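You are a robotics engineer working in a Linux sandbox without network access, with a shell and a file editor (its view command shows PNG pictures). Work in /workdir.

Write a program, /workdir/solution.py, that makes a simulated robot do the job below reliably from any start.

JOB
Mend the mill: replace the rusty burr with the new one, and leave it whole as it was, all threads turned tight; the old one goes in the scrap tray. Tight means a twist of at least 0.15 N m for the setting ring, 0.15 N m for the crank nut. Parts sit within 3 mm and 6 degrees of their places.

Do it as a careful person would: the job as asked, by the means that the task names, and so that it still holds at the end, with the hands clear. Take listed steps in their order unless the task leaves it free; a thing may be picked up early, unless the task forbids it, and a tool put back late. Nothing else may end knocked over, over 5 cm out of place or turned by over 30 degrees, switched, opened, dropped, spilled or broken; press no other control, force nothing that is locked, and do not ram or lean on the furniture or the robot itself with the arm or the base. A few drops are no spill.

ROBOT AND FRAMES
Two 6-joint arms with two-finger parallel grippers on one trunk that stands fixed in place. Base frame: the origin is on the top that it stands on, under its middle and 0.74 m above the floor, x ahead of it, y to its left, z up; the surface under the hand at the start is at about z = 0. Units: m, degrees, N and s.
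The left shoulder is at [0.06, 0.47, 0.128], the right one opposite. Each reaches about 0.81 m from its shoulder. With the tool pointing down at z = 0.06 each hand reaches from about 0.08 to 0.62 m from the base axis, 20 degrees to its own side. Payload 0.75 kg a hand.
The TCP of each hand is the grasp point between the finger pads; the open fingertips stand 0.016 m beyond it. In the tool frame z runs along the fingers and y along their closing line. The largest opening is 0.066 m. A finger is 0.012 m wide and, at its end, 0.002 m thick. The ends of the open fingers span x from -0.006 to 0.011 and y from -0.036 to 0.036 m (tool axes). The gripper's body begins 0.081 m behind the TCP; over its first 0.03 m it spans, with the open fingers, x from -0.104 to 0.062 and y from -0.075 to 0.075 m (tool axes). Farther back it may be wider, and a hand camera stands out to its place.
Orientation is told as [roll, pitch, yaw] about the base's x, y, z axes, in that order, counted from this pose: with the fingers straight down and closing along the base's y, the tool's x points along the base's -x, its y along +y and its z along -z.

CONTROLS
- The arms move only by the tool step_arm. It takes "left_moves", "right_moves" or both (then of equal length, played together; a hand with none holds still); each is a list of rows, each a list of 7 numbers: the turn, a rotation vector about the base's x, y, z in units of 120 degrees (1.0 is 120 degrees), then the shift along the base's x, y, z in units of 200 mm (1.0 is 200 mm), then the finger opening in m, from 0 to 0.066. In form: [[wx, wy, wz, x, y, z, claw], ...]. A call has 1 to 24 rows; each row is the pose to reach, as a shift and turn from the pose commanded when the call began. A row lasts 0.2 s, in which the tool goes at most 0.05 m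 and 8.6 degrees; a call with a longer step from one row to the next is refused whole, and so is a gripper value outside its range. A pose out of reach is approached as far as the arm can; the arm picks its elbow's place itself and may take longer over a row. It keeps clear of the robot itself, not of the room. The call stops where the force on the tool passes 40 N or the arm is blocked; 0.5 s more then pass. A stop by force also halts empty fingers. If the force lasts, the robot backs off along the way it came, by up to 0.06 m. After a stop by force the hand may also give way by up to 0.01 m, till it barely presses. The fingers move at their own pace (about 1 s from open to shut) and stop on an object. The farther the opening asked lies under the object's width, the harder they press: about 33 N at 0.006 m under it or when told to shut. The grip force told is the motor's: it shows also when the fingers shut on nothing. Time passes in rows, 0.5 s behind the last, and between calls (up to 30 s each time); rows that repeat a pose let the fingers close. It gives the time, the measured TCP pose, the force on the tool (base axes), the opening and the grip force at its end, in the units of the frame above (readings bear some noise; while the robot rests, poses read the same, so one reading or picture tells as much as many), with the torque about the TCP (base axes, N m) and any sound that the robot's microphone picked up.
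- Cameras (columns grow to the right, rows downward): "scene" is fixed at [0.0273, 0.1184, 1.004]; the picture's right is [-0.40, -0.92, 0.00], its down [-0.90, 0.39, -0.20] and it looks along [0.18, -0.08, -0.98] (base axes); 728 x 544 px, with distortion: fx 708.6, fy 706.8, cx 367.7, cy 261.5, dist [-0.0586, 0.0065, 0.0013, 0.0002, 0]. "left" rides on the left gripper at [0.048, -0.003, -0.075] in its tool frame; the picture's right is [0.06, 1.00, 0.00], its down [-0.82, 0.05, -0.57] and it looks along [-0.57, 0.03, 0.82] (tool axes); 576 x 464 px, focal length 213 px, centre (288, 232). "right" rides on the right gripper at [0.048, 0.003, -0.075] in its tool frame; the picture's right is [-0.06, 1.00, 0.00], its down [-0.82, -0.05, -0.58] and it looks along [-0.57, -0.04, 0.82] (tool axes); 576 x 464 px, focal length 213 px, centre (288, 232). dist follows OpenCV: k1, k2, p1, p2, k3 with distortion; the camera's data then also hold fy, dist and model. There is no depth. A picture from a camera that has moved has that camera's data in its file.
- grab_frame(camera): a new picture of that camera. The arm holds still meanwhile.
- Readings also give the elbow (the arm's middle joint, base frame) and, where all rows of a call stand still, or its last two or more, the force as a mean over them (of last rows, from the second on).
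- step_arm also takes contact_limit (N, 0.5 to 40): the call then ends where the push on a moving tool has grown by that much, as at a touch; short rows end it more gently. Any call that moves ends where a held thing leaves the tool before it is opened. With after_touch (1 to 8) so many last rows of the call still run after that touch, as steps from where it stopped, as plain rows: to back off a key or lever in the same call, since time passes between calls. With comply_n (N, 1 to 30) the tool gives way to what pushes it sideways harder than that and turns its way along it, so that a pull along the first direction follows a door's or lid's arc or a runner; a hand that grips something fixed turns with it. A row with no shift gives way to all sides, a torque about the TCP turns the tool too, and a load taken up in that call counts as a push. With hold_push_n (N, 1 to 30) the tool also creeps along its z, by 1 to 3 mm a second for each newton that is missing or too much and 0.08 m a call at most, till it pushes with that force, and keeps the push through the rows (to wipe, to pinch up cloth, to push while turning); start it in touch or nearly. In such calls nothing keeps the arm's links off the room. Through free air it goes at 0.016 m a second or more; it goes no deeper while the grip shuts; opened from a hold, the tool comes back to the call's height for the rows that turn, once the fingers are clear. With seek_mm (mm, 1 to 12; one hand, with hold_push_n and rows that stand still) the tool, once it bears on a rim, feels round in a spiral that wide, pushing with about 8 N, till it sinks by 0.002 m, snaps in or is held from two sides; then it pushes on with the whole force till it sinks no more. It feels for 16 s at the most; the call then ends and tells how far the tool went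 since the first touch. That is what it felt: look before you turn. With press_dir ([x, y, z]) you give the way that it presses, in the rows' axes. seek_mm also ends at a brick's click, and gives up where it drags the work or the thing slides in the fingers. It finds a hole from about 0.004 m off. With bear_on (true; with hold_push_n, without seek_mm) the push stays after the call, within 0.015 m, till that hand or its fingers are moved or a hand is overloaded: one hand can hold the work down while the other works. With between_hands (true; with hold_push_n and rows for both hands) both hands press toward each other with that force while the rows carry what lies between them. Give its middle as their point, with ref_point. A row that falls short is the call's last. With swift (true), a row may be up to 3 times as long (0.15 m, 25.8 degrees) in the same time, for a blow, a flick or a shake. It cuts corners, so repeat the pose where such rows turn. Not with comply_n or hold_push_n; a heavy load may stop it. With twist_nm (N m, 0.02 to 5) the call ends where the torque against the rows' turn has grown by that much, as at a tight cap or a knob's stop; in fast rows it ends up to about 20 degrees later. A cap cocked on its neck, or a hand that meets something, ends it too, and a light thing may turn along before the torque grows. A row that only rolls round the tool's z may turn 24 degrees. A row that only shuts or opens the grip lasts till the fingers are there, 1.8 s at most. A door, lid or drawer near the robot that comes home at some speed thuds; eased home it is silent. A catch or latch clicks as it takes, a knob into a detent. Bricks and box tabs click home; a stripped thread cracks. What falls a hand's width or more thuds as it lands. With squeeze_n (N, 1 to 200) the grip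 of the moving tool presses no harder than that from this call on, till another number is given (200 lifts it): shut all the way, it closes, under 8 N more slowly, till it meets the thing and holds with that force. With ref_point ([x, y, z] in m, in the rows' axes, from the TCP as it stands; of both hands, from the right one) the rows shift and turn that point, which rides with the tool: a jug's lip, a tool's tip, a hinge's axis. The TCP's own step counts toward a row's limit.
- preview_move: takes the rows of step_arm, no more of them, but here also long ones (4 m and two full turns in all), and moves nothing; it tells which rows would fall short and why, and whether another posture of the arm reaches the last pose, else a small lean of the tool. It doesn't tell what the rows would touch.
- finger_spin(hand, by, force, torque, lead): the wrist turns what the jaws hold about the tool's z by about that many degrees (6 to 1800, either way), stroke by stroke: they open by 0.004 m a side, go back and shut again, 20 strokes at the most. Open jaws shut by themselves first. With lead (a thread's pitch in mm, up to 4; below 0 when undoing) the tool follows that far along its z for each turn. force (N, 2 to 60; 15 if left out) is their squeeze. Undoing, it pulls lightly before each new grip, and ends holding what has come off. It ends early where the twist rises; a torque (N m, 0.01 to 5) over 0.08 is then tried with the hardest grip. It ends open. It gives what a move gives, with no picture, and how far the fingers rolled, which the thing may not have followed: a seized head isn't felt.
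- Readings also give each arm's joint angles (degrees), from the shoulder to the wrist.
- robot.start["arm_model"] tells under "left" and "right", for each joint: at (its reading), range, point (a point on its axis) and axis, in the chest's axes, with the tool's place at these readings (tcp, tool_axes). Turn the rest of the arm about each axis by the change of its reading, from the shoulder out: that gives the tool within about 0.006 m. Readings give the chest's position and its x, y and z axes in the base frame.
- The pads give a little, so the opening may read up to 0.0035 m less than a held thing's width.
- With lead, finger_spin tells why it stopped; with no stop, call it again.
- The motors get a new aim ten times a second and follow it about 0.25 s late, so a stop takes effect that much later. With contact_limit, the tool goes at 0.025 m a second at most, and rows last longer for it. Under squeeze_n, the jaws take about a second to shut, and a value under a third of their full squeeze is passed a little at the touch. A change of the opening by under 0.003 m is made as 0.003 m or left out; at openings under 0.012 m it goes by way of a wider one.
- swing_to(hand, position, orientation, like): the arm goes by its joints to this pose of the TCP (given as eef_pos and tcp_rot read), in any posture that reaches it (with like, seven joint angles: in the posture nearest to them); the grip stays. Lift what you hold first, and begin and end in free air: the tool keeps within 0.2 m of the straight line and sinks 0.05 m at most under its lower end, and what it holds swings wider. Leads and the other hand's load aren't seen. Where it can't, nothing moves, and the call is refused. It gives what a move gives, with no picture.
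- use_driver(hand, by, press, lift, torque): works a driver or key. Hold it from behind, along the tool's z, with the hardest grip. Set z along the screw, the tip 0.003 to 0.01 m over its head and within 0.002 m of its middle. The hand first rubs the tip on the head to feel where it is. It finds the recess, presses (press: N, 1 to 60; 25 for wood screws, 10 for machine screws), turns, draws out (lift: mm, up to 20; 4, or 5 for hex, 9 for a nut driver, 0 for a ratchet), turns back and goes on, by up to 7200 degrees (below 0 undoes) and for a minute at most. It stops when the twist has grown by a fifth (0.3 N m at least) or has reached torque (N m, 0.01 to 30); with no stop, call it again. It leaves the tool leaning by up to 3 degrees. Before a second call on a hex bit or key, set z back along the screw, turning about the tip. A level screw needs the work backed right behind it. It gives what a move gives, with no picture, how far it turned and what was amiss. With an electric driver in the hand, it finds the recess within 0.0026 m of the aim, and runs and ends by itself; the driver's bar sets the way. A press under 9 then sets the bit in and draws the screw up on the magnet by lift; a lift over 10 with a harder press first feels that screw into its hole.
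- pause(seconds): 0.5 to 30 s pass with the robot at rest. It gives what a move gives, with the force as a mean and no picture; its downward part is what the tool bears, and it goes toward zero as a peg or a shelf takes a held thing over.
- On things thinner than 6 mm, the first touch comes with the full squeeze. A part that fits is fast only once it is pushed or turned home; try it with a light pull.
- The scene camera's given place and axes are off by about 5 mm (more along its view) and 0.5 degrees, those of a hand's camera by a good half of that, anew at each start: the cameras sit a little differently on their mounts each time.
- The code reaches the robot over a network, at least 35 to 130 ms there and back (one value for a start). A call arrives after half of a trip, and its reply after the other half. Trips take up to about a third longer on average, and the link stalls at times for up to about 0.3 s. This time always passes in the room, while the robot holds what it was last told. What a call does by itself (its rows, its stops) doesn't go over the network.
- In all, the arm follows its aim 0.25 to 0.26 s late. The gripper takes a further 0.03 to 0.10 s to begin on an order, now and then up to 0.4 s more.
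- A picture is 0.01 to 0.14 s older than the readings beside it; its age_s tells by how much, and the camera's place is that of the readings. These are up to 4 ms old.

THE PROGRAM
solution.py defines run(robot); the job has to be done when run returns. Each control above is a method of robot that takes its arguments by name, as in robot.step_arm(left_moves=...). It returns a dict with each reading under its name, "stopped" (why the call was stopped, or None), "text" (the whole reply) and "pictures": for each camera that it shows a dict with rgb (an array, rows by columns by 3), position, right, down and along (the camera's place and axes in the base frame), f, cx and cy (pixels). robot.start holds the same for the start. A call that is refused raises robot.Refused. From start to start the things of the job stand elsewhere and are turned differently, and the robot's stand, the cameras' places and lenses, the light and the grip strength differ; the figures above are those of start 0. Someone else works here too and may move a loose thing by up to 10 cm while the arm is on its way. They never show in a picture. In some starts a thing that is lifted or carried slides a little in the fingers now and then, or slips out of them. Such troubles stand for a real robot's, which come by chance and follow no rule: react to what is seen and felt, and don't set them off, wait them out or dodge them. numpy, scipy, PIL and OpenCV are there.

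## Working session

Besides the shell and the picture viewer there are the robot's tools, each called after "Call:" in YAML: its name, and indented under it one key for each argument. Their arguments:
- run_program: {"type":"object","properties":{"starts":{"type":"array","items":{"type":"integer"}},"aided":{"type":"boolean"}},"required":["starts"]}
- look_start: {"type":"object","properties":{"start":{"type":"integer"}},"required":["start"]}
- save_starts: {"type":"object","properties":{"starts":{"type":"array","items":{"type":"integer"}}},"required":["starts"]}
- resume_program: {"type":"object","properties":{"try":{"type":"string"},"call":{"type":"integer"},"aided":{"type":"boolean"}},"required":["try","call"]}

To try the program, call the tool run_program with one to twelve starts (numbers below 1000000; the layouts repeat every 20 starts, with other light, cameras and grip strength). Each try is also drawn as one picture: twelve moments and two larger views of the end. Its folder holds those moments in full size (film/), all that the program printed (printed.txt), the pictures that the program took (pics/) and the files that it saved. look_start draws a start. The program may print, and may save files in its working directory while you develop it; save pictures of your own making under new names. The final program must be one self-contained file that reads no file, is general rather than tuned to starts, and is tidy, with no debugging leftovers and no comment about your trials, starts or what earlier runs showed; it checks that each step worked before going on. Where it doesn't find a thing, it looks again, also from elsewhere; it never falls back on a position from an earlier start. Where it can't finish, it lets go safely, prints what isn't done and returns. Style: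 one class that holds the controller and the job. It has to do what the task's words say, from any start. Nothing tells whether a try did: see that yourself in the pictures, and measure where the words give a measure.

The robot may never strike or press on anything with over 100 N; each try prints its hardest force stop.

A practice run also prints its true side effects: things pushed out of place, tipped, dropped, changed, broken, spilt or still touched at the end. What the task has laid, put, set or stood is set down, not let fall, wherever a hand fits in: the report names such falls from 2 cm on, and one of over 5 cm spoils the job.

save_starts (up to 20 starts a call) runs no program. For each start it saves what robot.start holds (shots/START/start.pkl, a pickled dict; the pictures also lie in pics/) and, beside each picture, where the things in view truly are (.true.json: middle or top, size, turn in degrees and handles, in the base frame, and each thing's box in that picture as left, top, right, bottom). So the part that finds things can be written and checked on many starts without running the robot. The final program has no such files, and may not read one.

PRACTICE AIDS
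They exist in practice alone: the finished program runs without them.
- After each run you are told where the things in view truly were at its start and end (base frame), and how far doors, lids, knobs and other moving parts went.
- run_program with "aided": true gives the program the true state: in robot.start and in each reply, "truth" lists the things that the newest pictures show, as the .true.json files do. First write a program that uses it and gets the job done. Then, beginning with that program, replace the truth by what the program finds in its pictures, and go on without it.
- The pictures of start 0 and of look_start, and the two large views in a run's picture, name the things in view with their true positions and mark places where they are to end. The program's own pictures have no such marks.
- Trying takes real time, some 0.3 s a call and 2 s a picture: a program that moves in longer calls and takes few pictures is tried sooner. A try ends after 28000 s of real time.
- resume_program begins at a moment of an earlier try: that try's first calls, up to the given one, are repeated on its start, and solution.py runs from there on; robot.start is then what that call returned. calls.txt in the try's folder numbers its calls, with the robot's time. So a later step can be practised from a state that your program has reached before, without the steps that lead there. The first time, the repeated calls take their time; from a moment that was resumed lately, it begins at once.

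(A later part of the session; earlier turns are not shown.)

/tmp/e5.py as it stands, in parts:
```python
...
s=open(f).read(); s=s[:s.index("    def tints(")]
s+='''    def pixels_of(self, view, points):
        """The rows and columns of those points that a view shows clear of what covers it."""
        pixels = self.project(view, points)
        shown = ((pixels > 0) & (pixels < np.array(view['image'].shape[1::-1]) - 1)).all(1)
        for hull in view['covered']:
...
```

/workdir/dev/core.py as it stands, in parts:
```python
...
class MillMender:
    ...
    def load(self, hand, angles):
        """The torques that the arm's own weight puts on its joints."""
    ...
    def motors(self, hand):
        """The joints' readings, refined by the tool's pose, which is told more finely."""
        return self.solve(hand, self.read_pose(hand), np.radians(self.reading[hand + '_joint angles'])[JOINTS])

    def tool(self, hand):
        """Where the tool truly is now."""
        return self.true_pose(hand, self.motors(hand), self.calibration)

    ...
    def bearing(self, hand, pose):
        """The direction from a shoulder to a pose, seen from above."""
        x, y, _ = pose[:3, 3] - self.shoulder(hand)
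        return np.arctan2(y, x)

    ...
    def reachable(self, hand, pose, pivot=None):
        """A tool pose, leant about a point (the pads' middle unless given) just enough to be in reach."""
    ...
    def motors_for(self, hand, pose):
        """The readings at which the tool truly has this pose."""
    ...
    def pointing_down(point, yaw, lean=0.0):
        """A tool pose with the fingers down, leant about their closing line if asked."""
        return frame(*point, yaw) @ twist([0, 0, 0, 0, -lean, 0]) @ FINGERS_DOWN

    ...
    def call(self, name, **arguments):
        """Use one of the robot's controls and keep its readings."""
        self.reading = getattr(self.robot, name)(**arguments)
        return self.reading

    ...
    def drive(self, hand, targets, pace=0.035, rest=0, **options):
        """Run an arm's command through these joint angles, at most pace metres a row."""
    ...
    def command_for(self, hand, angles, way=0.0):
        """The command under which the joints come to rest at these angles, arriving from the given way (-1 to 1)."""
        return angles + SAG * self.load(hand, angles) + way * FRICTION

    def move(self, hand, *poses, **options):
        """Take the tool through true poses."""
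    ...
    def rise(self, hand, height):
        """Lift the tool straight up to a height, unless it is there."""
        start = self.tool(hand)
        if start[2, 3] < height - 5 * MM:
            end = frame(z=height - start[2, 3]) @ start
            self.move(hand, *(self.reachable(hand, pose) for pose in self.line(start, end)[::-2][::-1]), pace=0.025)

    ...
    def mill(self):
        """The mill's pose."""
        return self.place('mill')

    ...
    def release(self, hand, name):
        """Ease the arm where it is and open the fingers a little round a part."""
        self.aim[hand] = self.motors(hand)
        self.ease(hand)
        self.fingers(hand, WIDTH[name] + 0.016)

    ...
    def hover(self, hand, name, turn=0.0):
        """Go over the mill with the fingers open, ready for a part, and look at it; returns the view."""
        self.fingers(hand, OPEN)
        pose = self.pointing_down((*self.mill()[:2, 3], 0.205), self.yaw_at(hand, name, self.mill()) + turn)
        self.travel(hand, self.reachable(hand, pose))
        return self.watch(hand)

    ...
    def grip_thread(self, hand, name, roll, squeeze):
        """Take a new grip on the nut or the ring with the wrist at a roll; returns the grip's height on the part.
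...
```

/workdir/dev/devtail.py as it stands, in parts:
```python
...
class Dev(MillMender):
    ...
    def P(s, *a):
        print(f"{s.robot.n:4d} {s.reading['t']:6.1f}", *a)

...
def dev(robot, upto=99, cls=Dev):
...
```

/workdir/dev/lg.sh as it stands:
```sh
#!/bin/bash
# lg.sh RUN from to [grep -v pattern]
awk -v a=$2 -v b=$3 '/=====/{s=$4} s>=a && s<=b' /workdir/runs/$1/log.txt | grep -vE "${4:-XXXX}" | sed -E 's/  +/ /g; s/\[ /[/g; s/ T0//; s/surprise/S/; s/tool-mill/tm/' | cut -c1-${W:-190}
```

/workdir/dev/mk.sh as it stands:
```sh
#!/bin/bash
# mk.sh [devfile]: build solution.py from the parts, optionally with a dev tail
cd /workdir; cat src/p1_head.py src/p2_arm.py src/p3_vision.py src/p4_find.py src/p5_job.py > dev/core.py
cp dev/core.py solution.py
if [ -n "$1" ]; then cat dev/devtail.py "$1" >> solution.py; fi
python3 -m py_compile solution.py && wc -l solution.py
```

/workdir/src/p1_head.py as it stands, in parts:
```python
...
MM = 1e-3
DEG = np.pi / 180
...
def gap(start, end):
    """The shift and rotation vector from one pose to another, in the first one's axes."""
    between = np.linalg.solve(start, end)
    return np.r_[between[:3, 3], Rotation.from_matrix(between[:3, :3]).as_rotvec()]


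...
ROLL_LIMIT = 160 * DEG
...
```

```bash
cd /workdir; W=150 dev/lg.sh 039_start110 3 3 | head -80;  W=150 dev/lg.sh 039_start110 12 12 | tail -75
```

```text
 291 383.2 ===== 3 take off the ring
 295 390.3 mill r q0.90 at [380.3 -8.0 -0.1] y110.4 t0.0 err [7.3 -2.0 -0.1] ey-0.6 S 0.39
 300 397.7 mill r q0.76 at [379.9 -8.2 -0.4] y110.5 t0.1 err [6.9 -2.2 -0.4] ey-0.5 S 1.13
 308 406.9 settle 8 [0.2 1.8 6.0] -> [1.2 1.6 6.7] rot 0.6
 309 408.2 grip tm [0.9 1.5 149.8] roll -157 F [2.7, 4.4, 0.7] Tz -0.02 w 0.029 g 31.9 goal 143.0 back 2.28 down -6.69
 314 412.4 mill r q0.75 at [380.2 -8.1 -0.2] y110.5 t0.0 err [6.2 -2.1 -0.2] ey-0.5 S 0.5
 322 421.5 settle 8 [0.5 1.1 7.7] -> [1.1 1.6 8.1] rot 0.7
Trouble: the ring is not between the fingers
 323 423.0 RECOVER
 328 429.6 board s q0.90 at [370.7 -293.9 1.2] y76.6 t0.2 err [4.7 -2.9 1.2] ey-0.4
 328 429.6 mill s q0.96 at [380.4 -8.4 1.3] y110.4 t0.4 err [6.4 -2.4 1.3] ey-0.6
 328 429.6 tray s q0.84 at [358.6 182.8 -17.0] y126.2 t0.5 err [12.6 0.8 -17.0] rel [6.3 2.9 -17.0]
 332 438.9 mill r q0.89 at [380.7 -8.0 0.7] y110.5 t0.0 err [6.7 -2.0 0.7] ey-0.5 S 3.23
 337 445.8 mill r q0.74 at [380.2 -8.1 -0.4] y110.5 t0.0 err [6.2 -2.1 -0.4] ey-0.5 S 0.81
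 345 454.8 settle 8 [-0.1 0.6 3.5] -> [0.3 0.4 3.4] rot 0.3
 346 456.0 grip tm [0.5 0.3 143.0] roll -157 F [4.3, 6.6, -0.1] Tz 0.03 w 0.0293 g 31.6 goal 143.0 back 0.8 down -0.02
 347 457.3 turn tm [0.4 0.4 142.9] roll -142 F [2.1, 2.7, 9.1] Tz -0.05 w 0.0293 g 31.7 turned 15.0
 348 458.4 turn tm [0.3 0.5 142.9] roll -127 F [0.7, 1.0, 6.7] Tz -0.01 w 0.0293 g 31.7 turned 30.0
 349 459.4 turn tm [0.2 0.5 142.8] roll -112 F [0.6, 1.6, 7.7] Tz -0.05 w 0.0293 g 31.7 turned 45.0
 350 460.5 turn tm [-0.0 0.6 142.8] roll -97 F [0.7, 2.0, 8.3] Tz -0.06 w 0.029 g 31.3 turned 60.0
 352 463.4 turn tm [-0.5 0.4 142.9] roll -57 F [-4.9, -6.3, -1.4] Tz -0.01 w 0.0295 g 10.8 turned 100.0
 353 464.9 turn tm [-0.6 -0.5 143.1] roll -17 F [4.5, 4.9, 1.9] Tz -0.03 w 0.0293 g 10.0 turned 140.0
 354 466.3 turn tm [-0.3 -1.2 143.5] roll 23 F [4.4, 5.4, 3.0] Tz -0.05 w 0.029 g 9.9 turned 180.0
 355 467.8 turn tm [0.8 -1.4 143.6] roll 63 F [4.9, 6.0, 1.0] Tz -0.04 w 0.0293 g 9.8 turned 220.0
 356 469.2 turn tm [1.1 -1.0 143.9] roll 103 F [2.9, 4.8, 0.5] Tz -0.04 w 0.0293 g 9.9 turned 260.0
 357 470.7 turn tm [0.9 0.1 144.3] roll 143 F [-5.6, -7.9, -2.8] Tz 0.0 w 0.029 g 9.7 turned 300.0
 358 472.0 turn tm [0.6 0.5 144.2] roll 160 F [-2.6, -3.3, 0.2] Tz -0.03 w 0.029 g 9.4 turned 317.0
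 363 478.8 mill r q0.75 at [379.5 -8.2 -0.9] y111.1 t0.1 err [6.5 -2.2 -0.9] ey0.1 S 3.51
 371 487.6 settle 8 [1.2 0.3 0.2] -> [-0.1 -0.1 1.8] rot 0.0
 372 489.7 grip tm [-0.1 -0.5 144.2] roll -157 F [-1.4, -2.8, -0.1] Tz -0.05 w 0.03 g 8.4 goal 144.3 back -0.16 down 0.12
 373 491.1 turn tm [0.4 -0.7 144.2] roll -117 F [3.1, 5.5, 0.4] Tz -0.06 w 0.03 g 8.1 turned 357.0
 374 492.6 turn tm [0.9 -0.7 144.4] roll -77 F [-2.3, -0.6, -4.4] Tz -0.08 w 0.03 g 8.0 turned 397.0
 375 494.1 turn tm [1.0 0.1 144.5] roll -37 F [3.7, 6.4, 1.0] Tz -0.03 w 0.03 g 8.8 turned 437.0
 376 495.5 turn tm [0.7 0.5 144.7] roll 3 F [-2.1, -3.5, -2.1] Tz 0.0 w 0.03 g 7.7 turned 477.0
 377 497.0 turn tm [0.4 0.6 144.8] roll 43 F [2.6, 4.1, 1.0] Tz -0.04 w 0.03 g 8.3 turned 517.0
 378 498.5 turn tm [-0.6 0.9 145.8] roll 83 F [-0.9, -0.9, -1.2] Tz 0.0 w 0.03 g 7.7 turned 557.0
 379 500.0 turn tm [-1.1 0.2 145.7] roll 123 F [4.9, 6.6, 7.0] Tz 0.02 w 0.0297 g 9.0 turned 597.0
 380 501.4 turn tm [-0.5 -0.4 145.5] roll 160 F [2.3, 2.7, 0.3] Tz -0.03 w 0.0295 g 7.9 turned 633.6
 385 508.3 mill r q0.76 at [379.9 -7.8 -0.1] y111.0 t0.0 err [6.9 -1.8 -0.1] ey0.0 S 0.14
 387 510.9 settle 2 [-0.4 0.8 3.3] -> [-0.2 0.3 0.1] rot 0.0
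 388 513.0 grip tm [-0.1 -0.5 147.5] roll -157 F [1.6, 0.8, 0.2] Tz 0.02 w 0.03 g 7.9 goal 145.6 back -0.05 down -1.9
 389 514.4 turn tm [0.1 -0.5 147.6] roll -117 F [-1.9, -2.9, -0.2] Tz -0.03 w 0.03 g 7.8 turned 673.6
 390 515.9 turn tm [0.2 -0.4 147.8] roll -77 F [3.0, 3.8, -0.1] Tz -0.06 w 0.03 g 7.8 turned 713.6
 391 517.4 turn tm [0.2 -0.2 148.0] roll -37 F [-3.9, -5.1, 0.6] Tz -0.05 w 0.03 g 7.9 turned 753.6
 392 519.4 turn tm [0.1 -0.3 148.5] roll 3 F [3.0, 4.7, 0.3] Tz -0.01 w 0.0297 g 9.0 turned 793.6
 393 520.9 turn tm [-0.1 -0.2 148.6] roll 43 F [-2.6, -4.9, 0.0] Tz 0.01 w 0.0297 g 10.0 turned 833.6
 394 522.3 turn tm [-0.3 -0.2 148.7] roll 83 F [-3.5, -4.5, -0.1] Tz -0.02 w 0.0297 g 9.2 turned 873.6
 395 523.8 turn tm [-0.3 -0.4 148.8] roll 123 F [4.1, 5.3, 4.4] Tz -0.05 w 0.0297 g 9.7 turned 913.6
 396 525.3 turn tm [-0.3 -0.6 148.8] roll 160 F [6.0, 6.4, 6.0] Tz -0.03 w 0.0297 g 8.9 turned 950.2
 401 532.1 mill r q0.74 at [379.7 -7.7 -0.1] y111.1 t0.0 err [6.7 -1.7 -0.1] ey0.1 S 0.19
 404 535.9 settle 3 [0.5 0.3 1.9] -> [0.4 -0.0 0.6] rot 0.2
 405 537.7 grip tm [0.3 0.4 143.7] roll -156 F [-1.6, -1.1, -0.1] Tz 0.01 w 0.0297 g 8.2 goal 147.0 back 0.68 down 3.26
 406 539.7 turn tm [-0.1 0.3 144.4] roll -116 F [-3.9, -3.8, -3.7] Tz -0.03 w 0.029 g 8.1 turned 990.2
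 407 541.1 turn tm [-0.5 0.0 144.5] roll -76 F [4.6, 7.2, 6.9] Tz -0.05 w 0.029 g 8.6 turned 1030.2
 408 542.6 turn tm [-0.4 -0.3 144.5] roll -36 F [5.2, 7.2, 5.7] Tz -0.01 w 0.029 g 8.4 turned 1070.2
 409 544.1 turn tm [-0.1 -0.8 144.8] roll 4 F [1.0, 1.1, -0.4] Tz 0.02 w 0.029 g 8.7 turned 1110.2
 410 545.5 turn tm [0.4 -0.6 145.1] roll 44 F [5.5, 7.1, 4.5] Tz -0.05 w 0.029 g 8.4 turned 1150.2
 411 546.8 turn tm [0.5 -0.6 145.3] roll 63 F [0.8, 0.6, 0.1] Tz 0.02 w 0.029 g 8.3 turned 1170.0
 415 549.9 lifted mill r q0.89 at [379.7 -6.4 0.1] y110.9 t1.1 err [6.7 -0.4 0.1] ey-0.1 tm [0.4 -1.1 151.8] roll 63 F [-5.1, -7.8, -2.9] Tz 0.01 w 0.
 416 551.2 slide at [379.6 -7.0 143.0] y115.1 t2.8 tm [-0.1 -0.8 155.7] roll 63 F [7.7, 9.2, 1.9] Tz -0.02 w 0.0285 g 23.9 off [-0.2 0.7] goal 146.8
 417 552.0 slide at [379.4 -7.0 151.7] y115.1 t3.9 tm [-0.3 -1.0 164.4] roll 63 F [7.5, 12.7, 2.5] Tz 0.01 w 0.0285 g 24.0 off [-0.3 0.8] goal 154.5
 418 552.9 slide at [379.1 -7.9 155.3] y115.1 t4.0 tm [-0.6 -1.9 168.0] roll 64 F [0.8, 0.9, -3.0] Tz -0.05 w 0.0285 g 23.6 off [-0.6 -0.1] goal 162.3
 419 554.0 slide at [380.4 -5.7 169.2] y115.2 t6.1 tm [0.4 -0.1 181.8] roll 63 F [5.4, 8.3, 1.6] Tz 0.01 w 0.0285 g 24.4 off [0.7 2.1] goal 170.0
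 420 555.0 settle 1 [0.6 2.0 -0.8] -> [-0.3 0.3 -0.9] rot 0.1
 421 555.0 mill r q0.78 at [380.5 -8.0 0.0] y110.8 t0.1 err [7.5 -2.0 0.0] ey-0.2 S 0.97
 421 555.0 held ring r q0.63 at [379.2 -8.1 169.4] y114.9 t6.0 err [7.2 -2.1 2.4] rel [-0.2 0.1 2.4] T5 change [-0.8 -0.2 0.4 -0.1 -0.3 -0.4]
 424 561.1 board r q0.96 at [372.0 -294.0 -0.0] y77.0 t0.0 err [6.0 -3.0 -0.0] ey-0.0 S 0.31
 424 561.1 held ring r q0.73 at [449.2 -227.0 75.5] y31.9 t0.2 err [6.2 -3.0 1.5] rel [-1.1 -0.8 1.5] T1 change [0.0 -0.0 0.3 -0.0 0.5 -0.2]
 424 561.1 bare odd 0 of 491
 426 564.9 slide at [449.4 -228.4 19.5] y31.8 t0.2 tm [68.5 -220.3 31.6] roll 4 F [2.1, 2.1, -2.9] Tz -0.02 w 0.0285 g 24.6 off [69.0 -220.2] goal 19.
 427 566.2 slide at [449.0 -228.8 18.7] y31.9 t0.1 tm [68.1 -220.7 30.8] roll 4 F [0.7, 0.7, -0.2] Tz 0.04 w 0.0285 g 24.4 off [68.6 -220.6] goal 17.6
 428 567.2 slide at [449.0 -228.9 16.4] y31.9 t0.2 tm [68.1 -220.8 28.5] roll 4 F [-0.8, -1.0, 1.3] Tz -0.01 w 0.0285 g 24.1 off [68.6 -220.7] goal 15
 429 568.1 slide at [449.0 -229.1 15.8] y31.9 t0.1 tm [68.1 -221.0 27.9] roll 4 F [0.4, 0.2, 2.3] Tz -0.04 w 0.0285 g 23.8 off [68.6 -220.9] goal 13.7
 430 569.0 slide at [449.2 -228.9 13.7] y31.9 t0.1 tm [68.3 -220.8 25.8] roll 4 F [0.3, 0.0, 1.3] Tz -0.03 w 0.0285 g 24.5 off [68.8 -220.7] goal 11.8
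 431 569.8 slide at [449.8 -228.5 11.8] y31.9 t0.2 tm [68.9 -220.4 23.9] roll 4 F [1.1, 0.4, 1.2] Tz 0.02 w 0.0285 g 24.4 off [69.4 -220.3] goal 9.8
 432 570.7 slide at [449.6 -228.7 11.1] y31.8 t0.2 tm [68.7 -220.6 23.2] roll 4 F [1.1, 0.6, 8.6] Tz -0.04 w 0.0285 g 24.5 off [69.2 -220.5] goal 7.8
 432 570.7 down ring at [449.6 -228.7 11.1] y31.8 t0.2
 436 573.9 there ring score 0.61
 437 575.0 CHECKPOINT after 3
1042 1383.5 turn tm [-0.1 -1.1 163.7] roll -157 F [-2.2, -3.7, -0.3] Tz 0.03 w 0.0217 g 8.3 turned 240.0
1047 1390.5 mill r q0.77 at [376.8 -6.0 0.1] y111.4 t0.0 err [3.8 -0.0 0.1] ey0.4 S 0.75
1055 1399.7 settle 8 [-1.1 -0.6 3.4] -> [-0.6 -1.3 -2.3] rot 0.4
1056 1401.2 grip tm [-1.4 -1.6 170.1] roll 163 F [4.3, 5.3, 7.2] Tz 0.01 w 0.023 g 24.8 goal 172.5 back -1.54 down 2.26
1057 1402.6 turn tm [-1.6 -0.6 169.6] roll 123 F [-0.6, -1.0, 0.2] Tz 0.04 w 0.023 g 25.6 turned 200.0
1058 1404.1 turn tm [-1.4 0.6 169.3] roll 83 F [7.3, 11.0, 8.5] Tz 0.06 w 0.023 g 26.2 turned 160.0
1059 1405.6 turn tm [-0.5 0.9 169.0] roll 43 F [3.8, 5.9, 1.9] Tz 0.04 w 0.023 g 24.8 turned 120.0
1060 1406.8 turn tm [-0.0 0.8 168.6] roll 23 F [4.2, 5.2, 4.8] Tz 0.02 w 0.023 g 25.1 turned 100.0
1061 1408.1 turn tm [0.3 0.6 168.5] roll 13 F [4.8, 6.3, 8.5] Tz 0.04 w 0.023 g 25.6 turned 90.0
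1062 1409.4 turn tm [0.5 0.4 168.4] roll 3 F [-0.5, -0.7, 0.2] Tz 0.04 w 0.023 g 25.5 turned 80.0
1063 1410.7 turn tm [0.4 0.2 167.9] roll -7 F [4.6, 6.8, 4.8] Tz 0.05 w 0.023 g 24.6 turned 70.0
1064 1411.9 turn tm [0.5 0.0 167.6] roll -17 F [1.5, 2.7, 1.0] Tz 0.03 w 0.023 g 25.3 turned 60.0
1065 1413.2 turn tm [0.8 -0.2 167.1] roll -27 F [3.0, 4.2, 1.4] Tz 0.06 w 0.0227 g 25.5 turned 50.0
1066 1414.5 turn tm [0.8 -0.4 166.8] roll -37 F [4.9, 7.2, 6.0] Tz 0.03 w 0.0227 g 24.6 turned 40.0
1073 1423.7 mill r q0.84 at [377.1 -7.0 -0.6] y111.5 t0.2 err [4.1 -1.0 -0.6] ey0.5 S 4.61
1073 1423.7 crank r q0.64 at [376.8 -6.3 137.4] y92.1 t1.5 err [4.3 -1.3 1.4] ey0.1 T1
1081 1433.8 settle 7 [-2.0 -1.1 2.1] -> [0.0 -0.5 -1.7] rot 0.2
1088 1442.0 mill r q0.85 at [376.3 -7.8 -1.0] y111.5 t0.3 err [3.3 -1.8 -1.0] ey0.5 S 9.02
1088 1442.0 crank r q0.55 at [376.4 -7.2 137.3] y102.8 t1.8 err [3.0 -2.2 1.3] ey-0.2 T1
1097 1453.3 settle 8 [-1.7 -0.5 2.8] -> [-0.6 -1.4 -1.8] rot 0.4
1104 1461.1 mill r q0.87 at [377.0 -6.3 0.3] y111.5 t0.0 err [4.0 -0.3 0.3] ey0.5 S 1.15
1104 1461.1 crank r q0.66 at [376.8 -6.0 137.1] y114.5 t0.8 err [3.7 -0.6 1.1] ey0.5 T1
1108 1466.5 mill r q0.84 at [376.8 -5.6 0.7] y111.3 t0.1 err [3.8 0.4 0.7] ey0.3 S 2.98
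1113 1473.1 mill r q0.81 at [376.6 -5.5 0.1] y111.4 t0.0 err [3.6 0.5 0.1] ey0.4 S 0.24
1116 1476.7 settle 3 [-0.9 -1.9 6.0] -> [-0.2 0.2 -1.3] rot 0.3
1117 1478.1 grip tm [-0.5 -1.1 171.0] roll 163 F [-0.1, 0.1, 5.5] Tz 0.04 w 0.023 g 23.9 goal 172.1 back -0.42 down 1.02
1118 1479.4 turn tm [-0.6 -1.1 170.9] roll 153 F [5.4, 8.0, 6.8] Tz 0.04 w 0.023 g 23.9 turned 30.0
1119 1480.6 turn tm [-0.8 -1.0 170.5] roll 143 F [5.1, 8.4, 7.4] Tz 0.05 w 0.0232 g 24.3 turned 20.0
1120 1481.9 turn tm [-0.9 -1.0 170.4] roll 133 F [4.1, 5.9, 2.7] Tz 0.07 w 0.0232 g 25.0 turned 10.0
1121 1483.2 turn tm [-0.9 -0.8 170.1] roll 123 F [4.9, 7.4, 9.0] Tz 0.05 w 0.0232 g 25.0 turned -0.0
1122 1484.5 turn tm [-1.0 -0.7 170.0] roll 113 F [4.9, 6.7, 3.7] Tz 0.05 w 0.0235 g 25.4 turned -10.0
1123 1485.7 turn tm [-1.0 -0.6 169.8] roll 103 F [6.3, 8.2, 5.0] Tz 0.04 w 0.0235 g 26.1 turned -20.0
1124 1487.0 turn tm [-1.0 -0.4 169.7] roll 93 F [5.2, 7.3, 9.3] Tz 0.06 w 0.0235 g 25.6 turned -30.0
1125 1488.2 turn tm [-0.9 -0.3 169.7] roll 83 F [3.5, 5.7, 5.0] Tz 0.07 w 0.0235 g 25.4 turned -40.0
1126 1489.5 turn tm [-0.9 -0.3 169.5] roll 73 F [4.8, 6.5, 3.8] Tz 0.12 w 0.0235 g 25.8 turned -50.0
1127 1490.8 turn tm [-0.9 -0.3 169.2] roll 63 F [5.1, 7.9, 8.2] Tz 0.15 w 0.0235 g 25.8 turned -60.0
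1132 1495.2 mill r q0.80 at [377.1 -5.3 0.1] y111.4 t0.1 err [4.1 0.7 0.1] ey0.4 S 2.96
1136 1499.9 settle 4 [-2.4 -0.2 2.5] -> [-0.2 -0.1 -1.2] rot 0.1
1137 1501.2 grip tm [-0.9 -1.9 170.9] roll 18 F [4.8, 5.5, 10.4] Tz 0.02 w 0.023 g 32.5 goal 172.0 back 1.41 down 0.93
1142 1505.6 mill r q0.76 at [376.8 -5.9 0.1] y111.4 t0.1 err [3.8 0.1 0.1] ey0.4 S 1.01
1150 1514.6 settle 8 [-0.9 -0.9 2.5] -> [-1.0 -1.4 -2.4] rot 0.4
1151 1515.7 grip tm [-0.9 -2.2 169.4] roll 18 F [-6.0, -8.3, -0.2] Tz -0.01 w 0.023 g 32.0 goal 172.0 back 1.88 down 2.38
1156 1520.3 mill r q0.75 at [376.7 -6.0 0.2] y111.4 t0.1 err [3.7 -0.0 0.2] ey0.4 S 0.89
1164 1529.2 settle 8 [-1.0 -1.6 2.5] -> [-1.2 -2.3 -3.4] rot 0.6
1165 1530.5 grip tm [-0.9 -2.9 169.0] roll 19 F [-3.8, -6.6, 0.0] Tz 0.0 w 0.023 g 31.7 goal 172.0 back 2.59 down 2.71
1170 1534.5 mill r q0.77 at [376.7 -5.9 -0.1] y111.4 t0.1 err [3.7 0.1 -0.1] ey0.4 S 1.58
1178 1543.4 settle 8 [-0.8 -1.3 -4.3] -> [-1.1 -1.4 -2.6] rot 0.2
1179 1544.7 grip tm [-1.0 -3.0 169.0] roll 18 F [-5.3, -7.3, 1.0] Tz 0.01 w 0.023 g 32.3 goal 172.0 back 2.72 down 2.77
1180 1545.9 turn tm [-1.3 -3.2 168.7] roll 12 F [5.1, 6.3, 12.8] Tz 0.19 w 0.023 g 31.8 turned -6.0
1181 1547.0 turn tm [-1.8 -3.2 168.5] roll 6 F [-0.4, 0.5, 8.1] Tz 0.18 w 0.023 g 32.3 turned -12.0
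1182 1548.1 turn tm [-2.7 -3.9 168.4] roll 0 F [-4.4, -8.4, 2.4] Tz 0.28 w 0.0227 g 31.2 turned -18.0
1183 1549.1 turn tm [-3.4 -3.8 168.2] roll -6 F [1.5, 3.2, 12.4] Tz 0.24 w 0.0225 g 32.7 turned -24.0
1184 1550.2 turn tm [-4.3 -4.2 168.0] roll -12 F [-4.5, -6.8, 2.9] Tz 0.28 w 0.0225 g 31.9 turned -30.0
1185 1551.3 turn tm [-5.3 -4.1 168.3] roll -18 F [-3.4, -5.8, 7.6] Tz 0.18 w 0.0217 g 31.5 turned -36.0
1186 1552.3 turn tm [-6.5 -3.7 168.1] roll -24 F [-3.8, -5.8, 8.0] Tz 0.1 w 0.021 g 32.5 turned -42.0
1187 1553.5 turn tm [-7.3 -3.0 168.2] roll -30 F [-3.8, -5.6, 7.4] Tz 0.06 w 0.0203 g 32.2 turned -48.0
1188 1554.5 turn tm [-8.9 -2.4 168.3] roll -36 F [-10.5, -11.7, 3.7] Tz 0.06 w 0.0192 g 32.4 turned -54.0
 !! 1189 step_arm stopped in row 2 (right hand): the held thing left the tool; the commanded pose is now the measured one ["right joints allow a turn 
Trouble: the right arm stopped: stopped in row 2 (right hand): the held thing left the tool; the commanded pose is now the measured one
1189 1556.2 RECOVER
1194 1562.0 board s q0.93 at [370.9 -293.4 1.1] y76.4 t0.2 err [4.9 -3.4 1.1] ey-0.6
1194 1562.0 mill s q0.89 at [379.9 -7.7 1.4] y110.5 t0.5 err [6.9 -2.7 1.4] ey-0.5
1194 1562.0 tray s q0.83 at [358.4 182.6 -16.4] y126.2 t0.5 err [12.4 0.6 -16.4] rel [8.8 1.8 -16.4]
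1198 1571.6 mill r q0.85 at [376.4 -6.1 0.2] y110.9 t0.1 err [3.4 -1.1 0.2] ey-0.1 S 2.03
1203 1578.4 mill r q0.83 at [376.7 -5.5 0.6] y111.1 t0.0 err [3.7 -0.5 0.6] ey0.1 S 2.12
1206 1581.9 settle 3 [-0.9 -0.2 1.7] -> [-0.1 -0.0 1.1] rot 0.2
1207 1583.4 grip tm [0.4 -0.3 171.0] roll 163 F [-1.1, -0.7, -1.6] Tz -0.04 w 0.023 g 22.6 goal 172.0 back 0.87 down 1.08
1208 1584.8 turn tm [0.9 -0.2 171.0] roll 153 F [2.8, 3.5, 6.7] Tz 0.23 w 0.0232 g 23.0 turned -64.0
1213 1590.0 mill r q0.76 at [376.8 -5.6 -0.5] y111.0 t0.0 err [3.8 -0.6 -0.5] ey0.0 S 2.37
1220 1597.8 settle 7 [-0.1 -0.3 1.2] -> [0.1 -0.2 1.3] rot 0.1
1221 1599.1 grip tm [-0.5 -0.9 173.3] roll 18 F [3.4, 4.8, 0.1] Tz -0.04 w 0.023 g 32.2 goal 172.0 back 0.06 down -1.37
1222 1600.3 turn tm [-0.5 -0.7 173.2] roll 12 F [-5.0, -5.9, 1.1] Tz 0.21 w 0.023 g 32.0 turned -6.0
1223 1601.5 turn tm [-0.4 -0.6 172.8] roll 6 F [-1.5, -0.8, 5.0] Tz 0.26 w 0.0227 g 32.1 turned -12.0
1224 1602.6 turn tm [-0.8 -1.2 172.8] roll 0 F [0.5, 0.2, 4.2] Tz 0.32 w 0.0227 g 31.6 turned -18.0
1228 1606.6 CHECKPOINT after 12
```

```bash
cd /workdir; cat > dev/t2.py <<'E'


class X(Dev):
    def show(s, tag, hand, goal, pose):
        q = s.motors(hand)
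        s.P(tag, 'err', (s.tool(hand)[:3, 3] - pose[:3, 3]) * 1e3, 'q-goal', np.round((q - goal)[:5] / DEG, 2).tolist(), 'cmd-sag-q', np.round((s.command[hand] - s.command_for(hand, q))[:5] / DEG, 2).tolist(), s.reading[hand + '_contact_force'])

    def settle(s, hand, pose, tolerance=0.5 * MM):
        goal = s.aim[hand] = s.motors_for(hand, pose)
        extra = np.zeros(6)
        s.show('S0', hand, goal, pose)
        for _ in range(8):
            now = s.tool(hand)
            miss = pose[:3, 3] - now[:3, 3]
            if np.hypot(*miss[:2]) < tolerance and abs(miss[2]) < 3 * tolerance and np.abs(gap(now, pose)[3:]).max() < DEG:
                break
            before = goal - s.motors(hand)
            way = np.sign(before) * (np.abs(before) > np.array([0.03, 0.05, 0.05, 0.08, 0.08, 0.5]) * DEG)
            s.drive(hand, [s.command_for(hand, goal, way) + extra], rest=1)
            extra = extra + 0.5 * np.clip(goal - s.motors(hand), -0.2 * DEG, 0.2 * DEG)
            s.show('S ', hand, goal, pose)

    def unscrew(s, hand, name):
        s.hover(hand, name)
        try: s.grip_thread(hand, name, -ROLL_LIMIT, 200)
        except RuntimeError as e: print(e)
        s.release(hand, name); s.rise(hand, 0.2)
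        pose = s.reachable(hand, s.pointing_down((*s.mill()[:2, 3], 0.19), s.bearing(hand, s.mill())))
        s.move(hand, pose); goal = s.motors_for(hand, pose)
        print('load', s.load(hand, goal))
        for j, st in ((1, 0.15), (2, 0.08)):
            for sign in (1, -1, -1, 1):
                for k in range(12):
                    c = s.command[hand].copy(); c[j] += sign * st * DEG
                    s.drive(hand, [c], rest=1); s.show(f'ramp{j}', hand, goal, pose)
        s.call('pause', seconds=5.0); s.show('pause', hand, goal, pose)
        raise ValueError('end')


def run(robot):
    dev(robot, 4, X)
E
dev/mk.sh dev/t2.py; ls runs/039_start117/pics | head -20; grep -n "CHECKPOINT" runs/039_start110/log.txt | head -4
```

```text
1634 solution.py
000_left.json
000_left.png
000_right.json
000_right.png
000_scene.json
000_scene.png
003_scene.json
003_scene.png
007_right.json
007_right.png
010_right.json
010_right.png
012_right.json
012_right.png
015_right.json
015_right.png
017_right.json
017_right.png
020_right.json
020_right.png
18:  32   55.2 CHECKPOINT after 0
129: 243  327.0 CHECKPOINT after 1
157: 291  383.2 CHECKPOINT after 2
236: 437  575.0 CHECKPOINT after 3
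```

Call:
resume_program:
  try: "039_start110"
  call: 291
  aided: true

```text
start 110: the program ran to its end; ended at 554 s after 149 calls; force stops 0; side effects: none; picture: runs/040_start110/film.png
truly, at the start (base frame, m): spice mill box middle [0.373, -0.006, 0.08], turned 110.0 degrees; new burr middle [0.322, -0.179, 0.029], turned -177.0 degrees; mill crank middle [0.359, 0.033, 0.157], turned 110.0 degrees; setting ring middle [0.373, -0.006, 0.132], turned 110.0 degrees; crank nut middle [0.373, -0.006, 0.161], turned 110.0 degrees; rusty burr middle [0.373, -0.006, 0.091], turned 110.0 degrees; scrap tray top [0.346, 0.182, 0.004], turned 126.0 degrees; scrap tray middle [0.346, 0.182, 0.012], turned 126.0 degrees; mill parts board middle [0.366, -0.291, 0.009], turned 77.0 degrees
truly, at the end (base frame, m): spice mill box middle [0.374, -0.006, 0.08], turned 111.0 degrees; new burr middle [0.322, -0.179, 0.029], turned -177.0 degrees; mill crank middle [0.331, -0.336, 0.028], turned 25.0 degrees; setting ring middle [0.374, -0.006, 0.132], turned 111.0 degrees; crank nut middle [0.408, -0.381, 0.02], turned -43.0 degrees; rusty burr middle [0.374, -0.006, 0.091], turned 111.0 degrees; scrap tray top [0.346, 0.182, 0.004], turned 126.0 degrees; scrap tray middle [0.346, 0.182, 0.012], turned 126.0 degrees; mill parts board middle [0.366, -0.291, 0.009], turned 77.0 degrees
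FAILED
```

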